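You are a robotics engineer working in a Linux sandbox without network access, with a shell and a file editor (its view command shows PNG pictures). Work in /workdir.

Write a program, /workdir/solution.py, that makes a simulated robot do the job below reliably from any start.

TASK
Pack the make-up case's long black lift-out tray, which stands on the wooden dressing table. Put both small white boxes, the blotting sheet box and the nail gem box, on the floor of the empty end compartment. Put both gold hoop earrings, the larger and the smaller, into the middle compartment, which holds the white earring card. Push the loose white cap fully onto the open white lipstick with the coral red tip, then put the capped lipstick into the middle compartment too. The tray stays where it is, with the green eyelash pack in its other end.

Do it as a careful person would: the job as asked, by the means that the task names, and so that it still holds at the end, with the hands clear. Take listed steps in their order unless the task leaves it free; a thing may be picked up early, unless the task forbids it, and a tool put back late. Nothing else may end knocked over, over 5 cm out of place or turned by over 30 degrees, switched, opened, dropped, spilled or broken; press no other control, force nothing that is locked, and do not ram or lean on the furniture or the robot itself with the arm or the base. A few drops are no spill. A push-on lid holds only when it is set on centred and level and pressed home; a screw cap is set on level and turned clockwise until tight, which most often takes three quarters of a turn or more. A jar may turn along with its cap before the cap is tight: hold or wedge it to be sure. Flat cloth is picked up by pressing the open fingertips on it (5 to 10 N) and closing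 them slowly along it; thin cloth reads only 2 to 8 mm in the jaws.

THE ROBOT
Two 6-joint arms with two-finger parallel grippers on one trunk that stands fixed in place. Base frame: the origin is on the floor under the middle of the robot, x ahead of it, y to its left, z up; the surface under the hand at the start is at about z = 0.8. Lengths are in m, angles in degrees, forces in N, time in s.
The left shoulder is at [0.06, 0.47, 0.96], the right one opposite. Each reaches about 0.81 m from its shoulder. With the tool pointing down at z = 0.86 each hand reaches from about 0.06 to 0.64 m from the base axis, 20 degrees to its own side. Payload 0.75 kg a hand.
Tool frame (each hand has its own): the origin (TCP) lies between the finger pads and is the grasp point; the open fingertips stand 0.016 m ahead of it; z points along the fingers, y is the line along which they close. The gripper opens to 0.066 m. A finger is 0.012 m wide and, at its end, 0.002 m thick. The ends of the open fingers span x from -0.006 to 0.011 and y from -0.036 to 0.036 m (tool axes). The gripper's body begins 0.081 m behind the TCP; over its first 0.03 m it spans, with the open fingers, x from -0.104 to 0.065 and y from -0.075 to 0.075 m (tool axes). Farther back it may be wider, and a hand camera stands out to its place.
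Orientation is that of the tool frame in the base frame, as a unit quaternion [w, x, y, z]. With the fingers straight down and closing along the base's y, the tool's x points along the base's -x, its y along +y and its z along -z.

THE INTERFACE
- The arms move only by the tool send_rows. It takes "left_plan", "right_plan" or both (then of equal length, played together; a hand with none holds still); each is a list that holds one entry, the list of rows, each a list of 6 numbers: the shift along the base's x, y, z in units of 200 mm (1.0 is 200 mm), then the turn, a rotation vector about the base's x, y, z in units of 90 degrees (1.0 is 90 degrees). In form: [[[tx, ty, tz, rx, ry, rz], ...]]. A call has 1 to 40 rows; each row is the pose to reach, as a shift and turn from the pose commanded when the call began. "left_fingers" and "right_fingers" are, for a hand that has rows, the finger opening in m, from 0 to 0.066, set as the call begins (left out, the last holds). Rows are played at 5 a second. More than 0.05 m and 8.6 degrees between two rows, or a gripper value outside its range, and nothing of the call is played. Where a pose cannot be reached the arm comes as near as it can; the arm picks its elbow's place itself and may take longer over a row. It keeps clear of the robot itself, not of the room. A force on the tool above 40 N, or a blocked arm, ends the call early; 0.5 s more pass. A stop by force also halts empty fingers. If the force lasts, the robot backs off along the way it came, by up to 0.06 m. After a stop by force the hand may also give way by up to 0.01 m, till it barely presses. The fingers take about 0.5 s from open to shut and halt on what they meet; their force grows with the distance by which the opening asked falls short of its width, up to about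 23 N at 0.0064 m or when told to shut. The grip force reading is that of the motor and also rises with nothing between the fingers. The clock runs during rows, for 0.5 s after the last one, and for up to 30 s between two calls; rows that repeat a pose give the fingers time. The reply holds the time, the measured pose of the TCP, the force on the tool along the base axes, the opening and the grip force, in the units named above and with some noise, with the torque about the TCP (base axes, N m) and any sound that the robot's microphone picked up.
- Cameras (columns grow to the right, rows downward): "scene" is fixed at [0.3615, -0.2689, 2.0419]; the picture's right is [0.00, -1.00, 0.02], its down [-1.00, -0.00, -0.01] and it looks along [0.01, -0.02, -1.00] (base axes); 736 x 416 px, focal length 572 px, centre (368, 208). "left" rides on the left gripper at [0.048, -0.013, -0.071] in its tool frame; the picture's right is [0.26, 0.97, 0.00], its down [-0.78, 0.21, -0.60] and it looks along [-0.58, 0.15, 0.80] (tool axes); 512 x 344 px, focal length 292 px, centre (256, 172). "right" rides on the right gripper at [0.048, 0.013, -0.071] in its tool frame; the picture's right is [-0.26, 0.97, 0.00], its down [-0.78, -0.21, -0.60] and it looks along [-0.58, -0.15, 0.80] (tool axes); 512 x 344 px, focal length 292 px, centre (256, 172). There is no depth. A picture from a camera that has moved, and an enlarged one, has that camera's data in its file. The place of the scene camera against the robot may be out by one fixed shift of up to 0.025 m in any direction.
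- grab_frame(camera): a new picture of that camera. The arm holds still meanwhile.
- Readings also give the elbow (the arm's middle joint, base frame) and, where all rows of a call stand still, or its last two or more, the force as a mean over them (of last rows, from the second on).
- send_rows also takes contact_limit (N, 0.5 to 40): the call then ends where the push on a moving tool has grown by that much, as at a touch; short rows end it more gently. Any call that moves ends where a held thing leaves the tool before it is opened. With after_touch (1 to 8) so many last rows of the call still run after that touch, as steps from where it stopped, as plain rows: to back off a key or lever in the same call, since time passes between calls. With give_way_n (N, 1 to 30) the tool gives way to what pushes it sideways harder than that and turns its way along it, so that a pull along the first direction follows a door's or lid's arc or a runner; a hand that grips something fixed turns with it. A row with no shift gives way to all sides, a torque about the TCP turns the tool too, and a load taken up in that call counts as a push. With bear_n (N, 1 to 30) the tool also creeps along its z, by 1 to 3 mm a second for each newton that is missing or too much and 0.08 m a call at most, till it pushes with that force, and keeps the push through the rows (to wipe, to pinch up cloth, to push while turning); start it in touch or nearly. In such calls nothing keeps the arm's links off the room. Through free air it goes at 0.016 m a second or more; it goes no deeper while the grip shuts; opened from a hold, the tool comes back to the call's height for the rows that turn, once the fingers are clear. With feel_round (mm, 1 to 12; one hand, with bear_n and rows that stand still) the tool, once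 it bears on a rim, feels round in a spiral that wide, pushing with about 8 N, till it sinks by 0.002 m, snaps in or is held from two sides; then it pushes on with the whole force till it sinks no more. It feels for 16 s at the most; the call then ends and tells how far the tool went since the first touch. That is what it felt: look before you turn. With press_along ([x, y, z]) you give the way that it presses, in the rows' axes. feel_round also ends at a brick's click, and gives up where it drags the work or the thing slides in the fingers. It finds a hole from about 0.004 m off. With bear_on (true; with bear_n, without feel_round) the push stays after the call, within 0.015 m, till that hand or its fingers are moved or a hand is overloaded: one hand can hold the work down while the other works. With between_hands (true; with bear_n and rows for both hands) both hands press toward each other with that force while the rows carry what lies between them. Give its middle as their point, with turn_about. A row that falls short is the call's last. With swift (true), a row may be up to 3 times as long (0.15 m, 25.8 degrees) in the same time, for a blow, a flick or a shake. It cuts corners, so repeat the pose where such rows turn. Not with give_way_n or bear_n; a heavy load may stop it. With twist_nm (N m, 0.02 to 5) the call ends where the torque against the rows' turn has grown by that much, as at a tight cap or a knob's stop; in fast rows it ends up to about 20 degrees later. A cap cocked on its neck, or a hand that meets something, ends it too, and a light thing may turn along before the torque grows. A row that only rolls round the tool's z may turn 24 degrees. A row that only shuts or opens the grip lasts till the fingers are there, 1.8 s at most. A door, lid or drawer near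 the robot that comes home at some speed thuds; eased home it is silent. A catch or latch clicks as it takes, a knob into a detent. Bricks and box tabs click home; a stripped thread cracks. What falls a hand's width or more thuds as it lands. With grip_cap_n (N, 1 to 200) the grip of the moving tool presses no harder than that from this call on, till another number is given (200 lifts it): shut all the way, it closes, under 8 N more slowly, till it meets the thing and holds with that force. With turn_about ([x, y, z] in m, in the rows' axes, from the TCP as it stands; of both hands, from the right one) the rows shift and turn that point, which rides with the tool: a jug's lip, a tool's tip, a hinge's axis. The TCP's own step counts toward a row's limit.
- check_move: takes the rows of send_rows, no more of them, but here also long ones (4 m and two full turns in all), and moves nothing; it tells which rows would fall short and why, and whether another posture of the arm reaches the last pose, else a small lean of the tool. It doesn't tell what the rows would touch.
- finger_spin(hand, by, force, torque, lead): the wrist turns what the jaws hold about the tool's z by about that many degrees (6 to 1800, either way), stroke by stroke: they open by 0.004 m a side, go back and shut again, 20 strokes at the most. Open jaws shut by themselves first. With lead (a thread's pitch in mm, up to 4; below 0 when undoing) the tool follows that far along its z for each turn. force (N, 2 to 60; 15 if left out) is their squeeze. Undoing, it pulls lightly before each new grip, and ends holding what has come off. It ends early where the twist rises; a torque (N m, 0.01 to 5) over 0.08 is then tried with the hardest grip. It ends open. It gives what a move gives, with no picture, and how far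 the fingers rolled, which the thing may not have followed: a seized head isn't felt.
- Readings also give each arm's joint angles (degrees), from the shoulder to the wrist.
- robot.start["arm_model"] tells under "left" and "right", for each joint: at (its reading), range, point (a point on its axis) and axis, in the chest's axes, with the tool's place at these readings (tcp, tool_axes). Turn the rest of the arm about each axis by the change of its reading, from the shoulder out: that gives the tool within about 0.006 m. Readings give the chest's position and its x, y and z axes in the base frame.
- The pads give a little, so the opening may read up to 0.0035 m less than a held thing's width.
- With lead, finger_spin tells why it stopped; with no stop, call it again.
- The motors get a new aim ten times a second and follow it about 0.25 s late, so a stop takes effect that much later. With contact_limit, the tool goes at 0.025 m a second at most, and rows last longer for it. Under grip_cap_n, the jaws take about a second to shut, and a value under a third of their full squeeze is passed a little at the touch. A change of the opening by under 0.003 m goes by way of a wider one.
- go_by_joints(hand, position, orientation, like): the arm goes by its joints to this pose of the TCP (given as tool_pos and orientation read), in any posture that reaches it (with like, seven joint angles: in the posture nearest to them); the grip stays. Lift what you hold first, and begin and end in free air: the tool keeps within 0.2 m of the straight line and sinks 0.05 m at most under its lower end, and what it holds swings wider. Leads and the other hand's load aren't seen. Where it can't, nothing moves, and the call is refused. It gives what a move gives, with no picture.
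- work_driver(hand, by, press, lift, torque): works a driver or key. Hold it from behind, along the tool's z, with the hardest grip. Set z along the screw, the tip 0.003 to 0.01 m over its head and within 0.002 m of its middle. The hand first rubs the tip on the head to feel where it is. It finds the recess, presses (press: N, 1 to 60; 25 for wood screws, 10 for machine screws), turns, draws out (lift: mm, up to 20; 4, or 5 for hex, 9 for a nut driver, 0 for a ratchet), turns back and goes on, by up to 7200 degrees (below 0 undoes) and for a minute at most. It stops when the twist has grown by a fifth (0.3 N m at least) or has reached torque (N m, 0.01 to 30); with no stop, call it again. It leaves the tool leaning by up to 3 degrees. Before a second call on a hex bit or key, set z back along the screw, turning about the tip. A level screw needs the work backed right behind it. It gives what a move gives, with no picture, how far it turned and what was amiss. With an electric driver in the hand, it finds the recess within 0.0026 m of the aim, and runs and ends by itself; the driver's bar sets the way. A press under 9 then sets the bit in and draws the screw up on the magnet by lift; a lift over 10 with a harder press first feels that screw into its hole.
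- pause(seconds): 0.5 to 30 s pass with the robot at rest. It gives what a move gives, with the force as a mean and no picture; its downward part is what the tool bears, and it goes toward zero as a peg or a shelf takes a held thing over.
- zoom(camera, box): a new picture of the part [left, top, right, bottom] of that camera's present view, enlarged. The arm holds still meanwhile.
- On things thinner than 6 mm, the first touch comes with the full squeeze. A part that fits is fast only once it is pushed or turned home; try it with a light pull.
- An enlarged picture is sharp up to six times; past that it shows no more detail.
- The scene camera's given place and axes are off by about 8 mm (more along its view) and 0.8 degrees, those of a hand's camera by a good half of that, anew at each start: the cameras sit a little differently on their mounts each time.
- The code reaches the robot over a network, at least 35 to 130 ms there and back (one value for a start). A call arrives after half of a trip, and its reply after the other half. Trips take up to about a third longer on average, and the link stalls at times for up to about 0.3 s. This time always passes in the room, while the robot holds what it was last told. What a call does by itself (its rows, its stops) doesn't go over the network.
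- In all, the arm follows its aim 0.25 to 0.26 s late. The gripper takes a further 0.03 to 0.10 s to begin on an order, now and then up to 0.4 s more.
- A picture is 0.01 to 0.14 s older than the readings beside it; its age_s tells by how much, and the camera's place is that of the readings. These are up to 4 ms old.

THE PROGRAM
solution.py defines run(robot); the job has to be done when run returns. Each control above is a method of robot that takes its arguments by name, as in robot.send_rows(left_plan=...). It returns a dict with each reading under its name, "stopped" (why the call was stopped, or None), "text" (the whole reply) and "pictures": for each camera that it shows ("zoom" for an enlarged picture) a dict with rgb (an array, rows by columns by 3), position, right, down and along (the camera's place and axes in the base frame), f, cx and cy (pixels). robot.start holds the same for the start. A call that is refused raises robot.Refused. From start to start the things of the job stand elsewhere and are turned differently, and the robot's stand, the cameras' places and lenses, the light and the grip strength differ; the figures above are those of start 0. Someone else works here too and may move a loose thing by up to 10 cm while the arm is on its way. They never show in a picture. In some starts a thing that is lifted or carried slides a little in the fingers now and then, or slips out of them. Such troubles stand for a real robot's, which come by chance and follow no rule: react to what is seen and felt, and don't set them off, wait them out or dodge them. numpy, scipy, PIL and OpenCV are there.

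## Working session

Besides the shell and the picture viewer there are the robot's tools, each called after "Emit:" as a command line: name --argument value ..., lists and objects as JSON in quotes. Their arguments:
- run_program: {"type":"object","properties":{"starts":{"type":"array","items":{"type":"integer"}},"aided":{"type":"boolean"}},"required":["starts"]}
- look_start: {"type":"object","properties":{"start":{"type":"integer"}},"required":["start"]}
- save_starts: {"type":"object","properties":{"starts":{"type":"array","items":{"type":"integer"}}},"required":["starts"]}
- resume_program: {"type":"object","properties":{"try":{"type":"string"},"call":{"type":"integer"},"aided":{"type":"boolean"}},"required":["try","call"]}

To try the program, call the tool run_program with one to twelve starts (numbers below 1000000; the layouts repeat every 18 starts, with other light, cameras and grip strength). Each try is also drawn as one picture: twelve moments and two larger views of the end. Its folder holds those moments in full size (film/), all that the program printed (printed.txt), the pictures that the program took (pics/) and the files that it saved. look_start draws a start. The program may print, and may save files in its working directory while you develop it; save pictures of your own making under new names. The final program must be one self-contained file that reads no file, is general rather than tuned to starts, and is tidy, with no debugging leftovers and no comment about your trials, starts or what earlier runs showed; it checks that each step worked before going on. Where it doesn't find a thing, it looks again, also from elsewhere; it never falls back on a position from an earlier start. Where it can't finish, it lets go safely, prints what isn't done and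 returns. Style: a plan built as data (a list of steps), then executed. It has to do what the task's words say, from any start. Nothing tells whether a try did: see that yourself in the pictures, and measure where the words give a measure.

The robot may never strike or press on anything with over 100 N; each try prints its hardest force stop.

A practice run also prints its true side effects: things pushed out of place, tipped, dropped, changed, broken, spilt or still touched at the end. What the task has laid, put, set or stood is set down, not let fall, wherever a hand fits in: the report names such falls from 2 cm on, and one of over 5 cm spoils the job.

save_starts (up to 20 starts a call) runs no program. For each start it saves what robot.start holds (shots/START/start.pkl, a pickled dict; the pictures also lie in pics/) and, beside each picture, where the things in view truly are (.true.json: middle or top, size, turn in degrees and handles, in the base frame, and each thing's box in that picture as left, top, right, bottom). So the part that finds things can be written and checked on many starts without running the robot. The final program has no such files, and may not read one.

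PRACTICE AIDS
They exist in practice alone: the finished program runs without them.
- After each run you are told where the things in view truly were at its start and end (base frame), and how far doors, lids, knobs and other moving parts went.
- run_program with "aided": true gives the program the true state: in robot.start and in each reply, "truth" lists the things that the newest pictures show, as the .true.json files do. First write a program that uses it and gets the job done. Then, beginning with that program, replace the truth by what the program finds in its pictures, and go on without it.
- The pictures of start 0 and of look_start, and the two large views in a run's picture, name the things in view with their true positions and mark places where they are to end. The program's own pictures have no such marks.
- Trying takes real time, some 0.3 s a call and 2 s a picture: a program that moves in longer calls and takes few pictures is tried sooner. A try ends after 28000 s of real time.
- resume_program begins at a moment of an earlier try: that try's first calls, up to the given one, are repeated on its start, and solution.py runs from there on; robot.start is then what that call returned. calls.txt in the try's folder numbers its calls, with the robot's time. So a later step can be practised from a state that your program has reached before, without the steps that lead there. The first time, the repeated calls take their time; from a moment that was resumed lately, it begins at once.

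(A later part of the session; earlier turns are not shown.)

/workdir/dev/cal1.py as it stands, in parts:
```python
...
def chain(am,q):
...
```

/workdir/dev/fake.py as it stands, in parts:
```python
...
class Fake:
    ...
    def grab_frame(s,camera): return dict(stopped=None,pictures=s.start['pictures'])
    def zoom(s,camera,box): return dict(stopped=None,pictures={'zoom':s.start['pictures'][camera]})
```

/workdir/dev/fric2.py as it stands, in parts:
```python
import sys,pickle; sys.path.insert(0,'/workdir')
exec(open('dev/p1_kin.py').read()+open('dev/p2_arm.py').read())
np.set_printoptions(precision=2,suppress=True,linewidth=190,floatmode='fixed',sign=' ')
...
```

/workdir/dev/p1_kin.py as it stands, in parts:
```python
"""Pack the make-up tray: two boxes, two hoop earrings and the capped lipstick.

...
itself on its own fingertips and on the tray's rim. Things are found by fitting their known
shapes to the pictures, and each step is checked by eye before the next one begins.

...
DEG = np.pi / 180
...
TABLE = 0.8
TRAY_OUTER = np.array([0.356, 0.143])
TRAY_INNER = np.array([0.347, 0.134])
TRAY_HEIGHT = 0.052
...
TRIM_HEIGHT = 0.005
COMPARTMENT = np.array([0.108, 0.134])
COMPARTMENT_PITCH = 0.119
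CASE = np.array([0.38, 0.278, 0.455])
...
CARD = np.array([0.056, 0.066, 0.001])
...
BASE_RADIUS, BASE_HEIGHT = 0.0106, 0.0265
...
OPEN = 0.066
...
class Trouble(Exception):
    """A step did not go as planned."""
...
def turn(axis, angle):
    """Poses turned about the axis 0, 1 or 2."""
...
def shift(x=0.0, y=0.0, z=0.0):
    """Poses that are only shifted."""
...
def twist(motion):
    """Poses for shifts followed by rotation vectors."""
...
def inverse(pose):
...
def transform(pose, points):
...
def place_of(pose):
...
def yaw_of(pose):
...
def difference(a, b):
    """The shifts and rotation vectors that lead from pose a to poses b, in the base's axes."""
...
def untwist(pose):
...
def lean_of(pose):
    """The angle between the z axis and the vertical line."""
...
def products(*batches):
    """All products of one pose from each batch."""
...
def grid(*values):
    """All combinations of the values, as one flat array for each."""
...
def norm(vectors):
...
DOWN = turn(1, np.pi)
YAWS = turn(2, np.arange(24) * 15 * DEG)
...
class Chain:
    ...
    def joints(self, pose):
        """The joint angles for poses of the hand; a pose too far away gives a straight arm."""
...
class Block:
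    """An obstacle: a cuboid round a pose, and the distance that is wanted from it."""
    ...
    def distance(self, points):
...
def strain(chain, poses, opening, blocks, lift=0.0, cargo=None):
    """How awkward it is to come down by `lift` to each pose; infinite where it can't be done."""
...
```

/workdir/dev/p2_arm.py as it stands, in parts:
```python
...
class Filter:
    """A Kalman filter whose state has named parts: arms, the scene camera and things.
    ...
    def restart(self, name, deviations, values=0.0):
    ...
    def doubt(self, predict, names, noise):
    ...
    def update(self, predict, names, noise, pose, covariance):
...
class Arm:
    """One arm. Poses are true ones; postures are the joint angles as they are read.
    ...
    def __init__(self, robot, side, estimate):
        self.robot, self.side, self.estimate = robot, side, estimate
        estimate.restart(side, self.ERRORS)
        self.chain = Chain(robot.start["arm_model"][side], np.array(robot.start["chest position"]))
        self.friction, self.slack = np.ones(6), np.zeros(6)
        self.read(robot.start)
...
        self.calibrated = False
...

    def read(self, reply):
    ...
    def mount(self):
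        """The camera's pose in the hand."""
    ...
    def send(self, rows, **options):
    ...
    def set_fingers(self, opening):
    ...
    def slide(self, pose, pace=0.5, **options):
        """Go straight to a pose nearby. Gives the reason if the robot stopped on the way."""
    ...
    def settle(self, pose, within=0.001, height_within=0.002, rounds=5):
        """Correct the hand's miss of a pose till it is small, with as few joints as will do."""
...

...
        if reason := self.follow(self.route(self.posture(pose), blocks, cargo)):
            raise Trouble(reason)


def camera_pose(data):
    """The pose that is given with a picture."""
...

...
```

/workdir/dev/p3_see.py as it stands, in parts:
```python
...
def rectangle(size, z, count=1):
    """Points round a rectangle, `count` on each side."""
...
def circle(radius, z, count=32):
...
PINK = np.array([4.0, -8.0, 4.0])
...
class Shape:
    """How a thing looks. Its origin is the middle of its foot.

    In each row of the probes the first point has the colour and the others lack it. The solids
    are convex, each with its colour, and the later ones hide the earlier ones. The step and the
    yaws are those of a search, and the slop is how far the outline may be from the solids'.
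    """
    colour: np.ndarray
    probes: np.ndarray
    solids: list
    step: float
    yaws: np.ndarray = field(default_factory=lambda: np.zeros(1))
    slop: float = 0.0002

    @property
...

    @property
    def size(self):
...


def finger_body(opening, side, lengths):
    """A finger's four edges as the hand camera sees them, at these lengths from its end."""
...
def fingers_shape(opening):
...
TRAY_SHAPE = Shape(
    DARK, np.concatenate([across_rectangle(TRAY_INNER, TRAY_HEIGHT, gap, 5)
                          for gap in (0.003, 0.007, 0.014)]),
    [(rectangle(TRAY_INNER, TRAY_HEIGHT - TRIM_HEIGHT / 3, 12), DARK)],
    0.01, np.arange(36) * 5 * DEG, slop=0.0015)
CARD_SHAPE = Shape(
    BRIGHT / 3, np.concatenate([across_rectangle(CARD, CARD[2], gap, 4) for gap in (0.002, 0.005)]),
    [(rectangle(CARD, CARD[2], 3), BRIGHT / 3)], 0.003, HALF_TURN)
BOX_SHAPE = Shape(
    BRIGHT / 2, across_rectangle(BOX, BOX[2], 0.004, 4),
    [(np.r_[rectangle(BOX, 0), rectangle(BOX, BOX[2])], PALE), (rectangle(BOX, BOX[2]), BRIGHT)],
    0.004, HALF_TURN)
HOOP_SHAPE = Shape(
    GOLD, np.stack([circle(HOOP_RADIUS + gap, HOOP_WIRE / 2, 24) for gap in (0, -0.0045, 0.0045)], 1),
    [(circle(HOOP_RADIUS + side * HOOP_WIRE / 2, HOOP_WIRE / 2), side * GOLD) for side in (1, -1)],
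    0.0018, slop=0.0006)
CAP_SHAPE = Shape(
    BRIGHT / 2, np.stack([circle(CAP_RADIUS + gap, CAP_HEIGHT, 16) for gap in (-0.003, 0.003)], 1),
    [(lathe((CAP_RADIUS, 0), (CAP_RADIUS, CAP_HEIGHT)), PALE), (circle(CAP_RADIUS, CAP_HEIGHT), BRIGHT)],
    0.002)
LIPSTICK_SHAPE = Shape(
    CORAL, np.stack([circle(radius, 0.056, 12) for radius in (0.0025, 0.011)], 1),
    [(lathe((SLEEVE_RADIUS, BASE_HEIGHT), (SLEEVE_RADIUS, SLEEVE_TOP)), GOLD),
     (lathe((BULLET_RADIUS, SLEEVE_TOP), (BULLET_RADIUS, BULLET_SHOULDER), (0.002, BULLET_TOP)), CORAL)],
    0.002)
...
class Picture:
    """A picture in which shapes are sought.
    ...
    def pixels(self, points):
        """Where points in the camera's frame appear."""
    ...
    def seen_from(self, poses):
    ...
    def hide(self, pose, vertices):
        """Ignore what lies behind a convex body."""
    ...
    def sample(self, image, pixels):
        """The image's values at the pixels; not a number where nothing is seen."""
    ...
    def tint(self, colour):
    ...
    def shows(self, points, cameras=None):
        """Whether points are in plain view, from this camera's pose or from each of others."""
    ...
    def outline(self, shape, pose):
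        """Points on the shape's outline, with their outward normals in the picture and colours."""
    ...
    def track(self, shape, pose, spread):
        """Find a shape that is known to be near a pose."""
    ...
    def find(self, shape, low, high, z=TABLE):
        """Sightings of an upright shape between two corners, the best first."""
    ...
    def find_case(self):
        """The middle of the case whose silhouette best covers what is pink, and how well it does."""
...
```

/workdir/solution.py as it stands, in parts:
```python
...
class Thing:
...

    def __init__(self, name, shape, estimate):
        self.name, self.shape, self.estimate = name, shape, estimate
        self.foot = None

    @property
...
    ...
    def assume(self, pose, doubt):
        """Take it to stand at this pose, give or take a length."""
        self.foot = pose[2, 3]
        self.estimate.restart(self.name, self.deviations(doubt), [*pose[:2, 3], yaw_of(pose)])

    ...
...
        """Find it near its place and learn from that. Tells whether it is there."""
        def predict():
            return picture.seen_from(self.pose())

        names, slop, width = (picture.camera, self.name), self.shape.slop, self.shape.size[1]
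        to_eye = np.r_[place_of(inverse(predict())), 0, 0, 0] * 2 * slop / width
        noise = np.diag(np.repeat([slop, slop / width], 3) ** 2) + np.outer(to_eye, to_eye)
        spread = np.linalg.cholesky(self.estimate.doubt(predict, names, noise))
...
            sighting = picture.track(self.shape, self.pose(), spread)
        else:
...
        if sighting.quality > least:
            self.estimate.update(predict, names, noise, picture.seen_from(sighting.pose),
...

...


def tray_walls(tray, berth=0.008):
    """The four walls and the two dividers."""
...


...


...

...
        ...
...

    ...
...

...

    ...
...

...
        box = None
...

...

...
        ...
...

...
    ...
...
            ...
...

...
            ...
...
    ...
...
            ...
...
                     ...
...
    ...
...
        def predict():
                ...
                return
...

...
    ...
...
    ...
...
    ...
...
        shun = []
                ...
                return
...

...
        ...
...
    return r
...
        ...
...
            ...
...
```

```bash
cd /workdir/dev
cat > p4_world.py <<'E'


# ----------------------------------------------------------------------------- things

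class Thing:
    """A thing that stands upright. Once seen, its place and yaw are a part of the estimate."""

    def __init__(self, name, shape, estimate):
        self.name, self.shape, self.estimate = name, shape, estimate
        self.foot = None

    @property
    def known(self):
        return self.foot is not None

    def pose(self):
        x, y, yaw = self.estimate[self.name]
        return shift(x, y, self.foot) @ turn(2, yaw)

    def place(self):
        return place_of(self.pose())

    def block(self, berth):
        size = self.shape.size
        return Block(self.pose() @ shift(z=size[2] / 2), size, berth)

    def assume(self, pose, doubt):
        """Take it to stand at this pose, give or take a length."""
        self.foot = pose[2, 3]
        self.estimate.restart(self.name, self.deviations(doubt), [*pose[:2, 3], yaw_of(pose)])

    def loosen(self, doubt):
        self.estimate.loosen(self.name, self.deviations(doubt))

    def deviations(self, doubt):
        return [doubt, doubt, min(doubt / self.shape.size[0], 0.2) * (len(self.shape.yaws) > 1)]

    def observe(self, picture, least=0.55, guess=None):
        """Find it near its place and learn from that. Tells whether it is there."""
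        def predict():
            return picture.seen_from(self.pose())

        names, slop, width = (picture.camera, self.name), self.shape.slop, self.shape.size[1]
        to_eye = np.r_[place_of(inverse(predict())), 0, 0, 0] * 2 * slop / width
        noise = np.diag(np.repeat([slop, slop / width], 3) ** 2) + np.outer(to_eye, to_eye)
        spread = np.linalg.cholesky(self.estimate.doubt(predict, names, noise))
        if guess is None:
            sighting = picture.track(self.shape, self.pose(), spread)
        else:
            start = np.linalg.solve(spread, untwist(inverse(self.pose()) @ guess))
            sighting = picture.fit(self.shape, self.pose(), spread, start)
        if sighting.quality > least:
            self.estimate.update(predict, names, noise, picture.seen_from(sighting.pose),
                                 sighting.covariance)
        return sighting.quality > least

    def adopt(self, picture, sighting, foot):
        """Take it to be what was sighted, wherever it was before."""
        self.assume(shift(*sighting.pose[:2, 3], foot) @ turn(2, yaw_of(sighting.pose)), 0.06)
        self.observe(picture, 0.3, sighting.pose)


def tray_walls(tray, berth=0.008):
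    """The four walls and the two dividers."""
    (length, width), wall = TRAY_OUTER, (TRAY_OUTER[1] - TRAY_INNER[1]) / 2
    walls = [(0, (width - wall) / 2, length, wall), ((length - wall) / 2, 0, wall, width),
             (COMPARTMENT_PITCH / 2, 0, wall, width)]
    return [Block(tray @ shift(side * x, side * y, TRAY_HEIGHT / 2), np.r_[size, TRAY_HEIGHT], berth)
            for x, y, *size in walls for side in (1, -1)]


# ----------------------------------------------------------------------------- looking

PLATFORM = Block(shift(-0.05, 0, 0.7), np.array([0.5, 1.2, 0.27]), 0.02)
CLUTTER = Block(shift(0.6, 0, TABLE), np.array([0.8, 3, 0.13]), 0.015)
TABLE_CORNERS = np.array([[0.24, -0.95], [0.74, 0.95]])
SCENE_ERRORS = np.r_[0.015, 0.015, 0.02, np.full(3, 0.8 * DEG)]
LEANS = np.array([-24, -12, 0, 12, 24]) * DEG


def views(place, distances, leans=LEANS):
    """Poses of a hand whose camera sees a place between the fingers and beyond them."""
    distances = np.asarray(distances)
    return products(shift(*place), YAWS, turn(0, leans[::2]), DOWN @ turn(1, leans),
                    shift(0.4 * distances - 0.008, 0, -distances))


class Workplace:
    """What is known of the table, and the looking that keeps it up to date."""

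    def __init__(self, robot):
        self.robot, self.estimate = robot, Filter()
        self.estimate.restart("scene", SCENE_ERRORS)
        self.arms = [Arm(robot, side, self.estimate) for side in ("left", "right")]
        self.tray = Thing("tray", TRAY_SHAPE, self.estimate)
        self.card = Thing("earring card", CARD_SHAPE, self.estimate)
        self.things = {name: Thing(name, shape, self.estimate) for name, shape in [
            ("first box", BOX_SHAPE), ("second box", BOX_SHAPE), ("first hoop", HOOP_SHAPE),
            ("second hoop", HOOP_SHAPE), ("cap", CAP_SHAPE), ("lipstick", LIPSTICK_SHAPE)]}
        self.overview, self.tiles, self.case = None, [], None
        self.parked, self.surveyed = set(), False

    def furniture(self):
        return [PLATFORM] + ([Block(self.case, CASE, 0.035)] if self.case is not None else [])

    def obstacles(self, *but):
        """All that a hand has to keep clear of near the table, but for these things."""
        things = [thing for thing in self.things.values()
                  if thing.known and thing not in but and thing.shape.size[2] > 0.01]
        return (self.furniture() + tray_walls(self.tray.pose())
                + [thing.block(0.008 if thing.shape is BOX_SHAPE else 0.02) for thing in things])

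    def travel(self, arm, pose):
        """Move an arm above the things on the table, with the other one out of the way."""
        for other in self.arms:
            if other is not arm:
                self.park(other)
        self.parked.discard(arm)
        self.surveyed = False
        arm.travel(pose, self.furniture() + [CLUTTER])

    def park(self, arm):
        if arm not in self.parked:
            if self.case is None and arm.pose()[0, 3] > 0.25:
                arm.slide(shift(0.25 - arm.pose()[0, 3]) @ arm.pose(), 1.0)
            side = np.sign(arm.chain.shoulder[1])
            arm.travel(shift(0.085, side * 0.2, 1.03) @ turn(2, -side * 60 * DEG) @ DOWN,
                       self.furniture() + [CLUTTER])
            self.parked.add(arm)

    def scene_picture(self, box=None):
        data = shot(self.robot, "scene", box)
        return Picture("scene", data, lambda: camera_pose(data) @ twist(self.estimate["scene"]))

    def hand_picture(self, arm, data, q=None):
        """A hand's picture in which the fingers, what they hold and what is hidden are ignored."""
        q = arm.q if q is None else q
        picture = Picture(arm.side, data, lambda: arm.pose(q) @ arm.mount(),
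                          0.002 if arm.calibrated else 0.015)
        for side in (1, -1):
            picture.hide(arm.pose(q), finger_body(arm.opening, side, [0, 0.06]))
        if arm.held:
            picture.hide(arm.pose(q) @ arm.hold, arm.held.shape.vertices)
        picture.blocks = self.furniture()[1:]
        if self.tray.known:
            picture.blocks += tray_walls(self.tray.pose() @ shift(z=-TRIM_HEIGHT / 2))
        return picture

    def look(self, arm, closely_at=None):
        """A picture from a hand; enlarged round a place, if one is given."""
        box = None
        if closely_at is not None:
            view = self.hand_picture(arm, arm.first_picture)
            middle = view.pixels(transform(inverse(view.locate()), np.array([closely_at])))[0]
            corner = np.clip(middle - view.size / 4, 0, view.size / 2)
            box = np.r_[corner, corner + view.size / 2]
        return self.hand_picture(arm, shot(self.robot, arm.side, box))

    def view_costs(self, arm, poses, points, shun=()):
        """How poorly each pose suits for seeing the points afresh."""
        costs = strain(arm.chain, poses, OPEN, self.furniture() + [CLUTTER])
        usable = np.isfinite(costs)
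        if usable.any():
            q, view = arm.chain.joints(poses[usable]), self.hand_picture(arm, arm.first_picture)
            hidden = 1 - view.shows(points, poses[usable] @ arm.mount()).mean(1)
            novelty = np.min([norm((q - other) * [1.5, 1.5, 1.5, 1, 1, 0.4]) for other in shun]
                             or [0], 0)
            costs[usable] = 0.4 * costs[usable] + 6 * hidden + 0.2 * np.abs(q - arm.q).max(1) - novelty
        return costs

    def go_and_see(self, arms, poses, points, shun=()):
        """Bring the best of these hands to its best pose for seeing the points. Gives its arm."""
        costs = np.array([self.view_costs(arm, poses, points, shun) for arm in arms])
        which, best = np.unravel_index(costs.argmin(), costs.shape)
        if np.isinf(costs[which, best]):
            raise Trouble("no hand can get there to look")
        arm = arms[which]
        if self.tray.known and len(arms) > 1:
            self.calibrate(arm)
        self.travel(arm, poses[best])
        return arm

    def survey(self):
        """Take the scene camera's pictures with the arms out of the way."""
        if not self.surveyed:
            for arm in self.arms:
                self.park(arm)
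            self.overview = self.scene_picture()
            size = self.overview.size
            self.tiles = [self.scene_picture(np.r_[corner, corner + size * 9 / 16])
                          for corner in np.stack(grid([0, 7 / 16], [0, 7 / 16]), -1) * size]
            self.surveyed = True
            self.place_case()

    def place_case(self):
        self.case, covered = self.overview.find_case()
        if covered < 0.2:
            self.surveyed = False
            raise Trouble("the make-up case, which the arms must avoid, can't be made out")
        for picture in [self.overview] + self.tiles:
            picture.blocks = self.furniture()[1:]

    def find_tray(self):
        """Find the tray, and which way round it stands."""
        self.survey()
        picture, shun = self.overview, []
        for y in (0, -0.3, 0.3, -0.5, 0.5, None):
            sightings = picture.find(TRAY_SHAPE, *TABLE_CORNERS)
            if sightings and sightings[0].quality > 0.55:
                break
            if y is None:
                raise Trouble("the tray can't be found")
            place = np.array([0.36, y, TABLE])
            picture = self.look(self.go_and_see(self.arms, views(place, [0.25]), place[None]))
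        sighting = sightings[0]
        ends = sighting.pose @ turn(2, [0, np.pi])
        floor = np.stack(grid(COMPARTMENT_PITCH + np.linspace(-0.035, 0.035, 8),
                              np.linspace(-0.055, 0.055, 12), [0.02]), -1)
        tints = picture.sample(picture.tint(PINK), picture.pixels(transform(picture.seen_from(ends), floor)))
        sighting.pose = ends[np.argmin(np.nan_to_num(np.nanmean(tints, 1), nan=np.nanmedian(tints) - 0.3))]
        self.tray.adopt(picture, sighting, TABLE)

    def calibrate(self, arm):
        """Learn an arm's errors from the earring card, seen from all sides, and from its fingers."""
        if arm.calibrated:
            return
        shots, seen = [], 0
        while seen < 8:
            if len(shots) == 16:
                raise Trouble("the earring card isn't seen well enough to calibrate on")
            target = self.card.pose() if seen else self.tray.pose() @ shift(z=FLOOR - TABLE)
            poses = views(place_of(target), [0.12, 0.17] if seen else [0.19, 0.23])
            points = transform(target, rectangle(CARD, 0.002, 2) * [1.2, 1.2, 1])
            self.go_and_see([arm], poses, points, [q for _, q in shots])
            shots.append((shot(self.robot, arm.side), arm.q))
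            picture = self.hand_picture(arm, *shots[-1])
            seen += (self.card.known and self.card.observe(picture, 0.75)
                     or seen < 2 and self.spot(self.card, picture, self.tray.place(), 0.08, FLOOR, 0.8))
        self.calibrate_fingers(arm, [data for data, _ in shots])
        arm.calibrated = True
        for data, q in shots:
            self.tray.observe(self.hand_picture(arm, data, q), 0.65)
        self.place_case()

    def calibrate_fingers(self, arm, shots):
        """Fit the fingers to the brightest of many pictures, in which only they stay dark."""
        def predict():
            return inverse(arm.mount())

        brightest = dict(shots[0], rgb=np.max([data["rgb"] for data in shots], 0))
        picture = Picture(arm.side, brightest, arm.mount)
        noise = np.diag(np.repeat([0.0001, 0.1 * DEG], 3) ** 2)
        spread = np.linalg.cholesky(self.estimate.doubt(predict, [arm.side], noise))
        for widening in (1, 1.5, 2, 3):
            sighting = picture.track(fingers_shape(arm.opening), np.eye(4), widening * spread)
            if sighting.matched > 0.6:
                self.estimate.update(predict, [arm.side], noise, picture.seen_from(sighting.pose),
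                                     sighting.covariance)
                return
        raise Trouble("the fingers can't be made out")

    def sightings(self, thing, pictures, low, high, foot=TABLE):
        """Pictures and their sightings of what looks like the thing and isn't another, best first."""
        taken = [other.place() for other in self.things.values()
                 if other.known and other is not thing and other.shape is thing.shape]
        found = [(picture, sighting) for picture in pictures
                 for sighting in picture.find(thing.shape, low, high, foot)
                 if all(norm(place_of(sighting.pose) - place) > 0.02 for place in taken)]
        return sorted(found, key=lambda pair: -pair[1].quality)

    def spot(self, thing, picture, place, reach, foot=TABLE, least=0.62):
        """Seek a thing afresh round a place in one picture. Tells whether it is there."""
        found = self.sightings(thing, [picture], place[:2] - reach, place[:2] + reach, foot)
        if found and found[0][1].quality > least:
            thing.adopt(*found[0], foot)
            return True
        return False

    def leads(self, thing):
        """Places where a thing may be, the likeliest first."""
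        if thing.known:
            yield from [thing.place()] * 2
        if thing.known or not self.tiles:
            self.survey()
        tried = []
        for _, sighting in self.sightings(thing, self.tiles, *TABLE_CORNERS):
            place = np.r_[sighting.pose[:2, 3], TABLE]
            if sighting.quality > 0.35 and len(tried) < 4 and all(norm(place - p) > 0.04 for p in tried):
                tried.append(place)
                yield place
        cells = np.stack(grid(*(np.arange(*ends, 0.03) for ends in TABLE_CORNERS.T), [TABLE]), -1)
        away = norm(cells - (thing.place() if thing.known else self.tray.place()))
        cells = cells[np.argsort(away - 0.5 * ~self.overview.shows(cells)[0])]
        reach = np.min([norm(cells - arm.chain.shoulder) for arm in self.arms], 0)
        cells = cells[(reach < 0.7) & (self.furniture()[1].distance(cells) > 0.03)
                      & (self.tray.block(0).distance(cells) > 0.02)]
        for _ in range(16):
            if len(cells):
                yield cells[0]
                cells = cells[norm(cells - cells[0]) > 0.11]

    def search(self, thing):
        """Look with the hands' cameras till the thing is found."""
        shun = []
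        for place in self.leads(thing):
            try:
                arm = self.go_and_see(self.arms, views(place, [0.12, 0.16]), place + circle(0.06, 0.01, 8), shun)
            except Trouble:
                continue
            shun.append(arm.q)
            if self.spot(thing, self.look(arm), place, 0.14):
                return
        raise Trouble(f"the {thing.name} can't be found")
E
python - <<'E'
s=open('p2_arm.py').read()
s=s.replace('''        self.given_mount = (inverse(self.chain.pose(self.q))
                            @ camera_pose(robot.start["pictures"][side]))
        self.calibrated = False
        self.held = None
''','''        self.first_picture = robot.start["pictures"][side]
        self.given_mount = inverse(self.chain.pose(self.q)) @ camera_pose(self.first_picture)
        self.calibrated = False
        self.held, self.hold = None, None
''')
s=s.replace('''    def travel(self, pose, blocks, cargo=None):
        if reason''','''    def travel(self, pose, blocks):
        cargo = transform(self.hold, self.held.shape.vertices) if self.held else None
        if reason''')
s+='''

def shot(robot, camera, box=None):
    """The data of a new picture, or of the enlarged part of one."""
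    if box is None:
        return robot.grab_frame(camera=camera)["pictures"][camera]
    return robot.zoom(camera=camera, box=[int(round(edge)) for edge in box])["pictures"]["zoom"]
'''
open('p2_arm.py','w').write(s)
s=open('p3_see.py').read()
s=s.replace('''    @property
    def size(self):
        vertices = np.concatenate([vertices for vertices, _ in self.solids])
        return np.abs(vertices).max(0) * [2, 2, 1]
''','''    @property
    def vertices(self):
        return np.concatenate([vertices for vertices, _ in self.solids])

    @property
    def size(self):
        return np.abs(self.vertices).max(0) * [2, 2, 1]
''')
open('p3_see.py','w').write(s)
s=open('p1_kin.py').read()
s=s.replace("TRAY_FLOOR = 0.003\n","FLOOR = TABLE + 0.003\n")
open('p1_kin.py','w').write(s)
E
cat > hook.py <<'E'


import pickle, time, os
class Proxy:
    def __init__(s,robot):
        s.r=robot; s.start=robot.start; s.Refused=robot.Refused; s.log=[('start',{},robot.start)]; s.T={}; s.t=0; s.n=0; s.note(robot.start)
    def note(s,r):
        s.t=r.get('time',s.t)
        for t in r.get('truth',[]): s.T[t['name'] if t['name']!='hoop earring' else 'hoop%d'%round(t['size'][0]*1000)]=t
    def __getattr__(s,n):
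        def f(**k):
            r=getattr(s.r,n)(**k); s.n+=1; s.note(r)
            if 'pictures' in r and r['pictures']:
                s.log.append((n,k,dict(r,pictures={c:dict(d,rgb=cv2.imencode('.jpg',d['rgb'][...,::-1],[1,97])[1]) for c,d in r['pictures'].items()})))
            else: s.log.append((n,k,r))
            if r['stopped']: dbg('STOP',r['stopped'])
            for l in r.get('text','').split('\n'):
                if 'sound' in l.lower() or 'heard' in l.lower() or 'click' in l.lower(): dbg('SOUND',l)
            return r
        return f
PX=None
def dbg(*a):
    with open('debug.txt','a') as f: print('[%d %.0f]'%(PX.n,PX.t),*a,file=f)
def mm(v): return (np.array(v)*1e3).round(1)
def overlay(pic,shape,pose,name):
    im=pic.rgb.clip(0,255).astype('u1')[...,::-1].copy(); im[pic.hidden>0,0]=120
    for u in pic.pixels(transform(pic.seen_from(pose),pic.outline(shape,pose)[0])):
        if abs(u).max()<5000: cv2.circle(im,(int(u[0]*16),int(u[1]*16)),8,(0,255,0),-1,cv2.LINE_AA,4)
    cv2.putText(im,name,(3,14),0,.5,(0,255,255),1); cv2.imwrite('ov_%04d_%s.jpg'%(PX.n,name.split(' q')[0].replace(' ','_')),im)
_fit=Picture.fit
def fit(s,*a,**k):
    r=_fit(s,*a,**k); Picture.last=r; return r
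Picture.fit=fit
_obs=Thing.observe
def observe(s,pic,least=0.55,guess=None):
    b=pic.seen_from(s.pose()); r=_obs(s,pic,least,guess); g=Picture.last
    dbg('  obs',pic.camera,s.name,'OK' if r else 'NO','%.2f/%.2f'%(g.matched,g.in_view),'moved',mm(place_of(inverse(b)@pic.seen_from(s.pose()))),'at',mm(s.place()))
    if s.name not in('tray','earring card') or not r: overlay(pic,s.shape,s.pose() if r else g.pose,'%s q%.2f'%(s.name,g.quality))
    return r
Thing.observe=observe
def traced(cls,*names):
    for n in names:
        def w(s,*a,_f=getattr(cls,n),_n=n,**k):
            dbg(_n,*[getattr(x,'name',getattr(x,'side',x if isinstance(x,str) else '')) for x in a])
            try: return _f(s,*a,**k)
            except Trouble as e: dbg('TROUBLE in',_n,e); raise
        setattr(cls,n,w)
traced(Workplace,'survey','find_tray','calibrate_fingers','search')
def hooked(main):
    def run(robot):
        global PX
        PX=robot=Proxy(robot); np.set_printoptions(precision=2,suppress=True,linewidth=170); t0=time.process_time()
        try: main(robot)
        finally: pickle.dump(robot.log,open('log.pkl','wb')); dbg('cpu',time.process_time()-t0)
    return run
E
cat > x_cap.py <<'E'


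def probe(robot):
    w=Workplace(robot); w.find_tray(); cap,lip=w.things['cap'],w.things['lipstick']
    dbg('case',mm(place_of(w.case)),yaw_of(w.case)/DEG)
    for t in (cap,lip): w.search(t)
    dbg('case',mm(place_of(w.case)),yaw_of(w.case)/DEG)
    grips=shift(z=.026)@DOWN@turn(1,np.arange(-30,31,5)*DEG); best=None
    for arm in w.arms:
        picks=products(cap.pose(),YAWS,grips); puts=products(lip.pose()@shift(z=BASE_HEIGHT),YAWS,grips)
        c=strain(arm.chain,picks,.04,w.obstacles(cap),.06)+strain(arm.chain,puts,.03,w.obstacles(cap,lip),.06); k=c.argmin()
        if best is None or c[k]<best[0]: best=c[k],arm,inverse(cap.pose())@picks[k]
    c,arm,grip=best; dbg('arm',arm.side,c,arm.chain.joints(cap.pose()@grip)/DEG); w.calibrate(arm)
    for t in (lip,cap):
        w.travel(arm,shift(z=.07)@t.pose()@grip@shift(.03)); t.observe(w.look(arm,t.place()+[0,0,.03]))
    arm.set_fingers(.04); arm.slide(shift(z=.035)@cap.pose()@grip); cap.observe(w.look(arm,cap.place()+[0,0,.03]),.4)
    def miss(p): d=difference(p,arm.pose()); return mm(d[:3]),(d[3:]/DEG).round(1),'F',arm.reply[arm.side+'_contact_force']
    arm.settle(shift(z=.035)@cap.pose()@grip); dbg('hover',*miss(shift(z=.035)@cap.pose()@grip))
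    arm.slide(cap.pose()@grip,.3,contact_limit=10); dbg('down',*miss(cap.pose()@grip)); cap.observe(w.look(arm,cap.place()+[0,0,.03]),.3)
    arm.set_fingers(0); dbg('shut',arm.opening,*miss(cap.pose()@grip)); hold=inverse(arm.pose())@cap.pose()
    def inhand(hold):
        pic=w.look(arm,place_of(arm.pose())); pic.hidden[:]=0; pic.blocks=[]
        s=pic.track(CAP_SHAPE,arm.pose()@hold,np.diag([.001,.001,.001,.03,.03,0])); h=inverse(arm.pose())@s.pose; overlay(pic,CAP_SHAPE,s.pose,'held q%.2f'%s.quality)
        d=difference(hold,h); dbg('in hand %.2f'%s.quality,mm(place_of(h)),'change',mm(d[:3]),d[3:]/DEG,'sd',mm(np.sqrt(np.diag(s.covariance))),'tilt',lean_of(s.pose)/DEG,'open',arm.opening); return h
    hold=inhand(hold); arm.slide(shift(z=.08)@arm.pose()); hold=inhand(hold); arm.held,arm.hold=cap,hold
    def over(z): return lip.pose()@shift(z=z)@inverse(hold)
    w.travel(arm,over(.085)@shift(.025)); lip.observe(w.look(arm,lip.place()+[0,0,.04]),.3); hold=arm.hold=inhand(hold)
    arm.slide(over(.085),.3); dbg('over',*miss(over(.085)))
    for z in (.075,.069):
        arm.slide(over(z),.3); dbg('z',z,*miss(over(z))); lip.observe(w.look(arm,lip.place()+[0,0,.04]),.2)
    for z in (.06,.052,.047,.042,.035,.028,.0255,.024):
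        r=arm.slide(over(z),.3,contact_limit=12); dbg('z',z,*miss(over(z))); w.look(arm,lip.place()+[0,0,.03])
        if r: break
    arm.send(np.zeros((8,6)),bear_n=15); dbg('bear',*miss(over(BASE_HEIGHT)),arm.reply['text']); w.look(arm,lip.place()+[0,0,.03])
    arm.slide(shift(z=.012)@arm.pose(),.3); dbg('lift',*miss(over(BASE_HEIGHT))); w.look(arm,lip.place()+[0,0,.03])
    arm.slide(over(BASE_HEIGHT-.001),.3,contact_limit=10); arm.set_fingers(.04); arm.slide(shift(z=.06)@arm.pose()); arm.held=None
    w.travel(arm,shift(z=.09)@lip.pose()@grip@shift(.06)); w.look(arm,lip.place()+[0,0,.03])
run=hooked(probe)
E
cat > build.sh <<'E'
#!/bin/bash
# build.sh [extra parts...]
cd /workdir/dev; cat p1_kin.py p2_arm.py p3_see.py p4_world.py $(ls p5_job.py 2>/dev/null) "$@" > ../solution.py; python -m py_compile ../solution.py && wc -l ../solution.py
E
chmod +x build.sh; ./build.sh hook.py x_cap.py
```

```text
1233 ../solution.py
```

Emit:
run_program --starts '[0]' --aided true

```text
start 0: the program ran to its end; ended at 95 s after 78 calls; force stops 0; side effects: none; picture: runs/011_start0/film.png
truly, at the start (base frame, m): blotting sheet box middle [0.338, -0.121, 0.811], turned -26.0 degrees; lift-out tray card compartment top [0.346, -0.497, 0.803], turned 96.0 degrees; nail gem box middle [0.465, -0.012, 0.811], turned -116.0 degrees; hoop earring middle [0.447, -0.719, 0.802], turned 176.0 degrees; lift-out tray jewellery compartment top [0.334, -0.379, 0.803], turned 96.0 degrees; hoop earring middle [0.614, -0.264, 0.802], turned 33.0 degrees; lipstick middle [0.395, -0.719, 0.833], turned -56.0 degrees; lift-out tray middle [0.334, -0.379, 0.826], turned 96.0 degrees; earring card middle [0.306, -0.382, 0.803], turned 110.0 degrees;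 false eyelash pack middle [0.322, -0.261, 0.812], turned 98.0 degrees; straightener switch middle [0.562, 0.345, 0.82], slid to 0.0 (shut 0.0, open 0.01); lipstick cap middle [0.32, -0.65, 0.823], turned -90.0 degrees; hair straightener plug middle [0.65, 0.688, 0.95], turned 0.0 degrees; hair straightener cord middle [0.629, 0.556, 0.809]; hair straightener middle [0.578, 0.261, 0.822], turned -90.0 degrees; straightener arm middle [0.585, 0.244, 0.848], turned to -0.0 degrees (shut 0.0, open 7.0)
truly, at the end (base frame, m): blotting sheet box middle [0.338, -0.121, 0.811], turned -26.0 degrees; lift-out tray card compartment top [0.346, -0.497, 0.803], turned 96.0 degrees; nail gem box middle [0.465, -0.012, 0.811], turned -116.0 degrees; hoop earring middle [0.447, -0.719, 0.802], turned 176.0 degrees; lift-out tray jewellery compartment top [0.334, -0.379, 0.803], turned 96.0 degrees; hoop earring middle [0.614, -0.264, 0.802], turned 33.0 degrees; lipstick middle [0.395, -0.718, 0.833], turned -54.0 degrees; lipstick cap middle [0.395, -0.718, 0.85], turned -85.0 degrees; lift-out tray middle [0.334, -0.379, 0.826], turned 96.0 degrees; earring card middle [0.306, -0.382, 0.803], turned 110.0 degrees; eyeshadow palette lid middle [0.656, -0.542, 1.052], turned to -0.0 degrees (shut 0.0, open 120.0); make-up case middle [0.722, -0.482, 0.965], turned 0.0 degrees; make-up case plain lid middle [0.722, -0.579, 1.139], turned to -0.0 degrees (shut 0.0, open 92.0); false eyelash pack middle [0.322, -0.261, 0.812], turned 98.0 degrees
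truly, parts that move: straightener switch slides from 0 (shut) to 10 (open) mm: 0 at the start, 0 to 0 on the way, 0 at the end; straightener arm turns from 0 (shut) to 7 (open) degrees: -0 at the start, -0 to -0 on the way, -0 at the end; make-up case left latch turns from 0 (shut) to 120 (open) degrees: -0 at the start, -0 to -0 on the way, -0 at the end; eyeshadow palette lid turns from 0 (shut) to 120 (open) degrees: -0 at the start, -0 to -0 on the way, -0 at the end; bronzer compact lid turns from 0 (shut) to 120 (open) degrees: -0 at the start, -0 to -0 on the way, -0 at the end; make-up case handle lid turns from 0 (shut) to 92 (open) degrees: -0 at the start, -0 to -0 on the way, -0 at the end; make-up case plain lid turns from 0 (shut) to 92 (open) degrees: -0 at the start, -0 to -0 on the way, -0 at the end
```

```bash
cd /workdir/runs/011_start0; cat debug.txt; ls | head -50
```

```text
[0 0] find_tray
[0 0] survey
[9 8]   obs scene tray OK 1.00/1.00 moved [-1.   0.   4.2] at [ 355.3 -387.8  800. ]
[9 8] case [ 733.3 -483.4 1027.5] 1.999152388276007
[9 8] search cap
[11 16]   obs right earring card OK 0.97/0.93 moved [-0.1 -0.   5.4] at [ 300.1 -385.9  803. ]
[13 20]   obs right earring card OK 0.99/0.91 moved [ -0.9 -11.1   0.4] at [ 308.5 -383.4  803. ]
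[15 25]   obs right earring card OK 0.97/0.88 moved [ 4.6  6.5 -2. ] at [ 304.  -383.7  803. ]
[17 29]   obs right earring card OK 1.00/0.83 moved [-0.2 -0.2  0.3] at [ 304.8 -383.4  803. ]
[19 32]   obs right earring card OK 0.97/0.90 moved [0.3 0.4 0. ] at [ 305.3 -383.1  803. ]
[21 34]   obs right earring card OK 1.00/0.91 moved [ 0.1 -0.   0. ] at [ 305.5 -383.3  803. ]
[24 42]   obs right earring card OK 1.00/0.94 moved [-0.8  0.1 -0.2] at [ 305.4 -383.5  803. ]
[26 45]   obs right earring card OK 1.00/0.90 moved [-0.2 -0.4  0.2] at [ 305.2 -382.9  803. ]
[26 45] calibrate_fingers right 
[26 45]   obs right tray OK 1.00/0.58 moved [11.1 21.1  0.1] at [ 333.9 -380.5  800. ]
[26 45]   obs right tray OK 0.95/0.48 moved [-1.   0.8 -0. ] at [ 333.3 -381.3  800. ]
[26 45]   obs right tray OK 0.99/0.37 moved [ 1.2 -0.2  0.1] at [ 333.3 -380.2  800. ]
[26 45]   obs right tray OK 0.98/0.43 moved [-3.3 -0.4  0.1] at [ 334.2 -384.   800. ]
[26 45]   obs right tray OK 0.87/0.59 moved [-1.2 -0.1  0. ] at [ 334.2 -385.3  800. ]
[26 45]   obs right tray OK 0.95/0.41 moved [ 0.4 -0.   0. ] at [ 334.2 -385.   800. ]
[26 45]   obs right tray NO 0.93/0.15 moved [ 0. -0.  0.] at [ 334.2 -385.   800. ]
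[26 45]   obs right tray OK 1.00/0.34 moved [-0.1  0.2 -0. ] at [ 334.1 -385.   800. ]
[28 50]   obs right cap OK 0.90/1.00 moved [ 0.   0.3 -0. ] at [ 317.8 -653.3  800. ]
[28 50] search lipstick
[30 53]   obs right lipstick OK 0.96/1.00 moved [-0.3 -0.3 -0.1] at [ 391.9 -722.3  800. ]
[30 53] case [ 715.5 -487.5 1027.5] 0.5269251950422668
[30 53] arm right 0.0010748107171589718 [-35.35  19.39 114.21   0.    46.41  -5.35]
[32 55]   obs right lipstick OK 0.89/1.00 moved [ 0.1 -0.2  0.1] at [ 391.8 -722.6  800. ]
[34 57]   obs right cap OK 0.96/1.00 moved [-0.1 -0.1 -0.1] at [ 316.7 -654.8  800. ]
[37 60]   obs right cap OK 0.95/1.00 moved [-0.1  0.1 -0.1] at [ 317.9 -653.2  800. ]
[39 63] hover [0.  0.3 0.5] [0.1 0.2 0.2] F [-6.2, 5.5, -0.1]
[40 65] down [-0.9 -0.4  0. ] [-0.   0.1 -0.2] F [1.9, -3.1, 6.2]
[41 65]   obs right cap OK 0.65/1.00 moved [-0.1 -0.  -0.4] at [ 319.2 -650.9  800. ]
[42 66] shut 0.02 [-0.7 -0.1 -0.7] [-0.1 -0.2  0.3] F [5.3, -3.5, 9.5]
[43 66] in hand 0.61 [-1.2 -0.4 27. ] change [-0.7 -0.8  1.6] [ 1.8  -2.77 -0.01] sd [0.1 0.1 0.2 1.8 1.8 0. ] tilt 3.30314280729208 open 0.02
[45 68] in hand 0.64 [-0.4 -0.1 24. ] change [ 0.8  0.3 -3. ] [0.03 0.52 0.02] sd [0.  0.1 0.1 1.8 1.6 0. ] tilt 2.484785069900705 open 0.02
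[47 70]   obs right lipstick NO 0.00/0.00 moved [ 0. -0.  0.] at [ 394.1 -719.6  800. ]
[48 70] in hand 0.51 [ 0.2  0.3 22.3] change [ 0.6  0.4 -1.6] [-0.55  1.1   0.02] sd [0.1 0.1 0.2 1.8 1.5 0. ] tilt 0.9894206321135147 open 0.02
[49 72] over [ 0.3  0.  -0.2] [0.1 0.2 0.3] F [-13.2, 9.9, -3.8]
[50 73] z 0.075 [-0.2  0.2  0.5] [ 0.1 -0.1 -0. ] F [3.6, -1.0, 6.1]
[51 73]   obs right lipstick OK 0.69/0.60 moved [ 0.1 -0.1  0.1] at [ 394.4 -718.8  800. ]
[52 75] z 0.069 [ 0.3 -0.   0.3] [-0.2  0.  -0.1] F [1.6, -0.9, 7.0]
[53 75]   obs right lipstick OK 0.65/0.55 moved [ 0.1 -0.   0.1] at [ 394.7 -717.9  800. ]
[54 76] z 0.06 [0.4 0.4 0.5] [-0.  -0.1 -0.2] F [3.1, -1.8, 6.8]
[56 77] z 0.052 [-0.6  0.4 -0.8] [ 0.3 -0.1 -0.3] F [-2.5, 3.4, 2.5]
[58 79] z 0.047 [0.9 0.5 1.3] [-0.1 -0.2  0.3] F [3.7, -3.6, 5.1]
[60 80] z 0.042 [-0.7 -0.2 -1.4] [0.1 0.2 0.2] F [4.5, -3.1, 7.0]
[62 82] z 0.035 [0.2 0.1 0.7] [ 0.1  0.  -0.1] F [1.2, -0.8, 6.2]
[64 83] z 0.028 [ 0.9 -1.1  2.4] [-0.3 -0.1 -0.2] F [4.4, -4.6, 11.6]
[66 84] z 0.0255 [ 1.5 -1.   3.9] [-0.4 -0.3 -0.2] F [4.1, -4.8, 16.0]
[68 86] z 0.024 [ 1.7 -1.8  3.5] [-0.3 -0.9 -0.3] F [5.3, -5.0, 18.5]
[70 88] bear [ 2.3 -1.7 -0.8] [-0.4 -1.2  0. ] F [3.2, -1.4, 18.8] time: 88.0
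left_tool_pos: [0.0868, 0.1966, 1.0476]
left_orientation: [0.005, 0.502, 0.865, -0.003]
left_contact_force: [-0.1, 1.0, 0.4]
left_mean force: [0.08, 0.52, 0.18]
left_moment: [0.02, -0.02, -0.01]
left_opening: 0.066
left_finger_force: 0.1
left_joint angles: [84.6, -16.2, 0.0, 109.5, -0.2, 86.2, 24.2]
left_elbow: [0.0569, 0.4959, 1.265]
right_tool_pos: [0.3991, -0.7245, 0.8649]
right_orientation: [0.011, 0.269, 0.963, 0.016]
right_contact_force: [3.2, -1.4, 18.8]
right_mean force: [3.0, -2.95, 19.22]
right_moment: [0.16, 0.32, 0.01]
right_opening: 0.02
right_finger_force: 22.9
right_joint angles: [-37.9, 21.3, 0.0, 99.4, 2.6, 58.9, -8.1]
right_elbow: [0.19, -0.5711, 1.218]
right joints allow a turn about the tool's z of: [180.0, -160.0]
chest position: [-0.0001, 0.0003, 0.96]
chest axes: [[1.0, 0.0, 0.0002], [0.0, 1.0, -0.0004], [-0.0002, 0.0004, 1.0]]
[72 90] lift [-2.7  3.1  0.3] [0.9 0.3 0. ] F [-4.3, 3.5, -7.6]
[74 91] STOP stopped in row 3 (right hand): the force on the tool changed by as much as was asked; the commanded pose now lies on the row's line, as far along as the tool got
[78 95] cpu 10.544336152
calls.txt
debug.txt
film
film.png
log.pkl
ov_0026_tray.jpg
ov_0028_cap.jpg
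ov_0030_lipstick.jpg
ov_0032_lipstick.jpg
ov_0034_cap.jpg
ov_0037_cap.jpg
ov_0041_cap.jpg
ov_0043_held.jpg
ov_0045_held.jpg
ov_0047_lipstick.jpg
ov_0048_held.jpg
ov_0051_lipstick.jpg
ov_0053_lipstick.jpg
pics
printed.txt
solution.py
```

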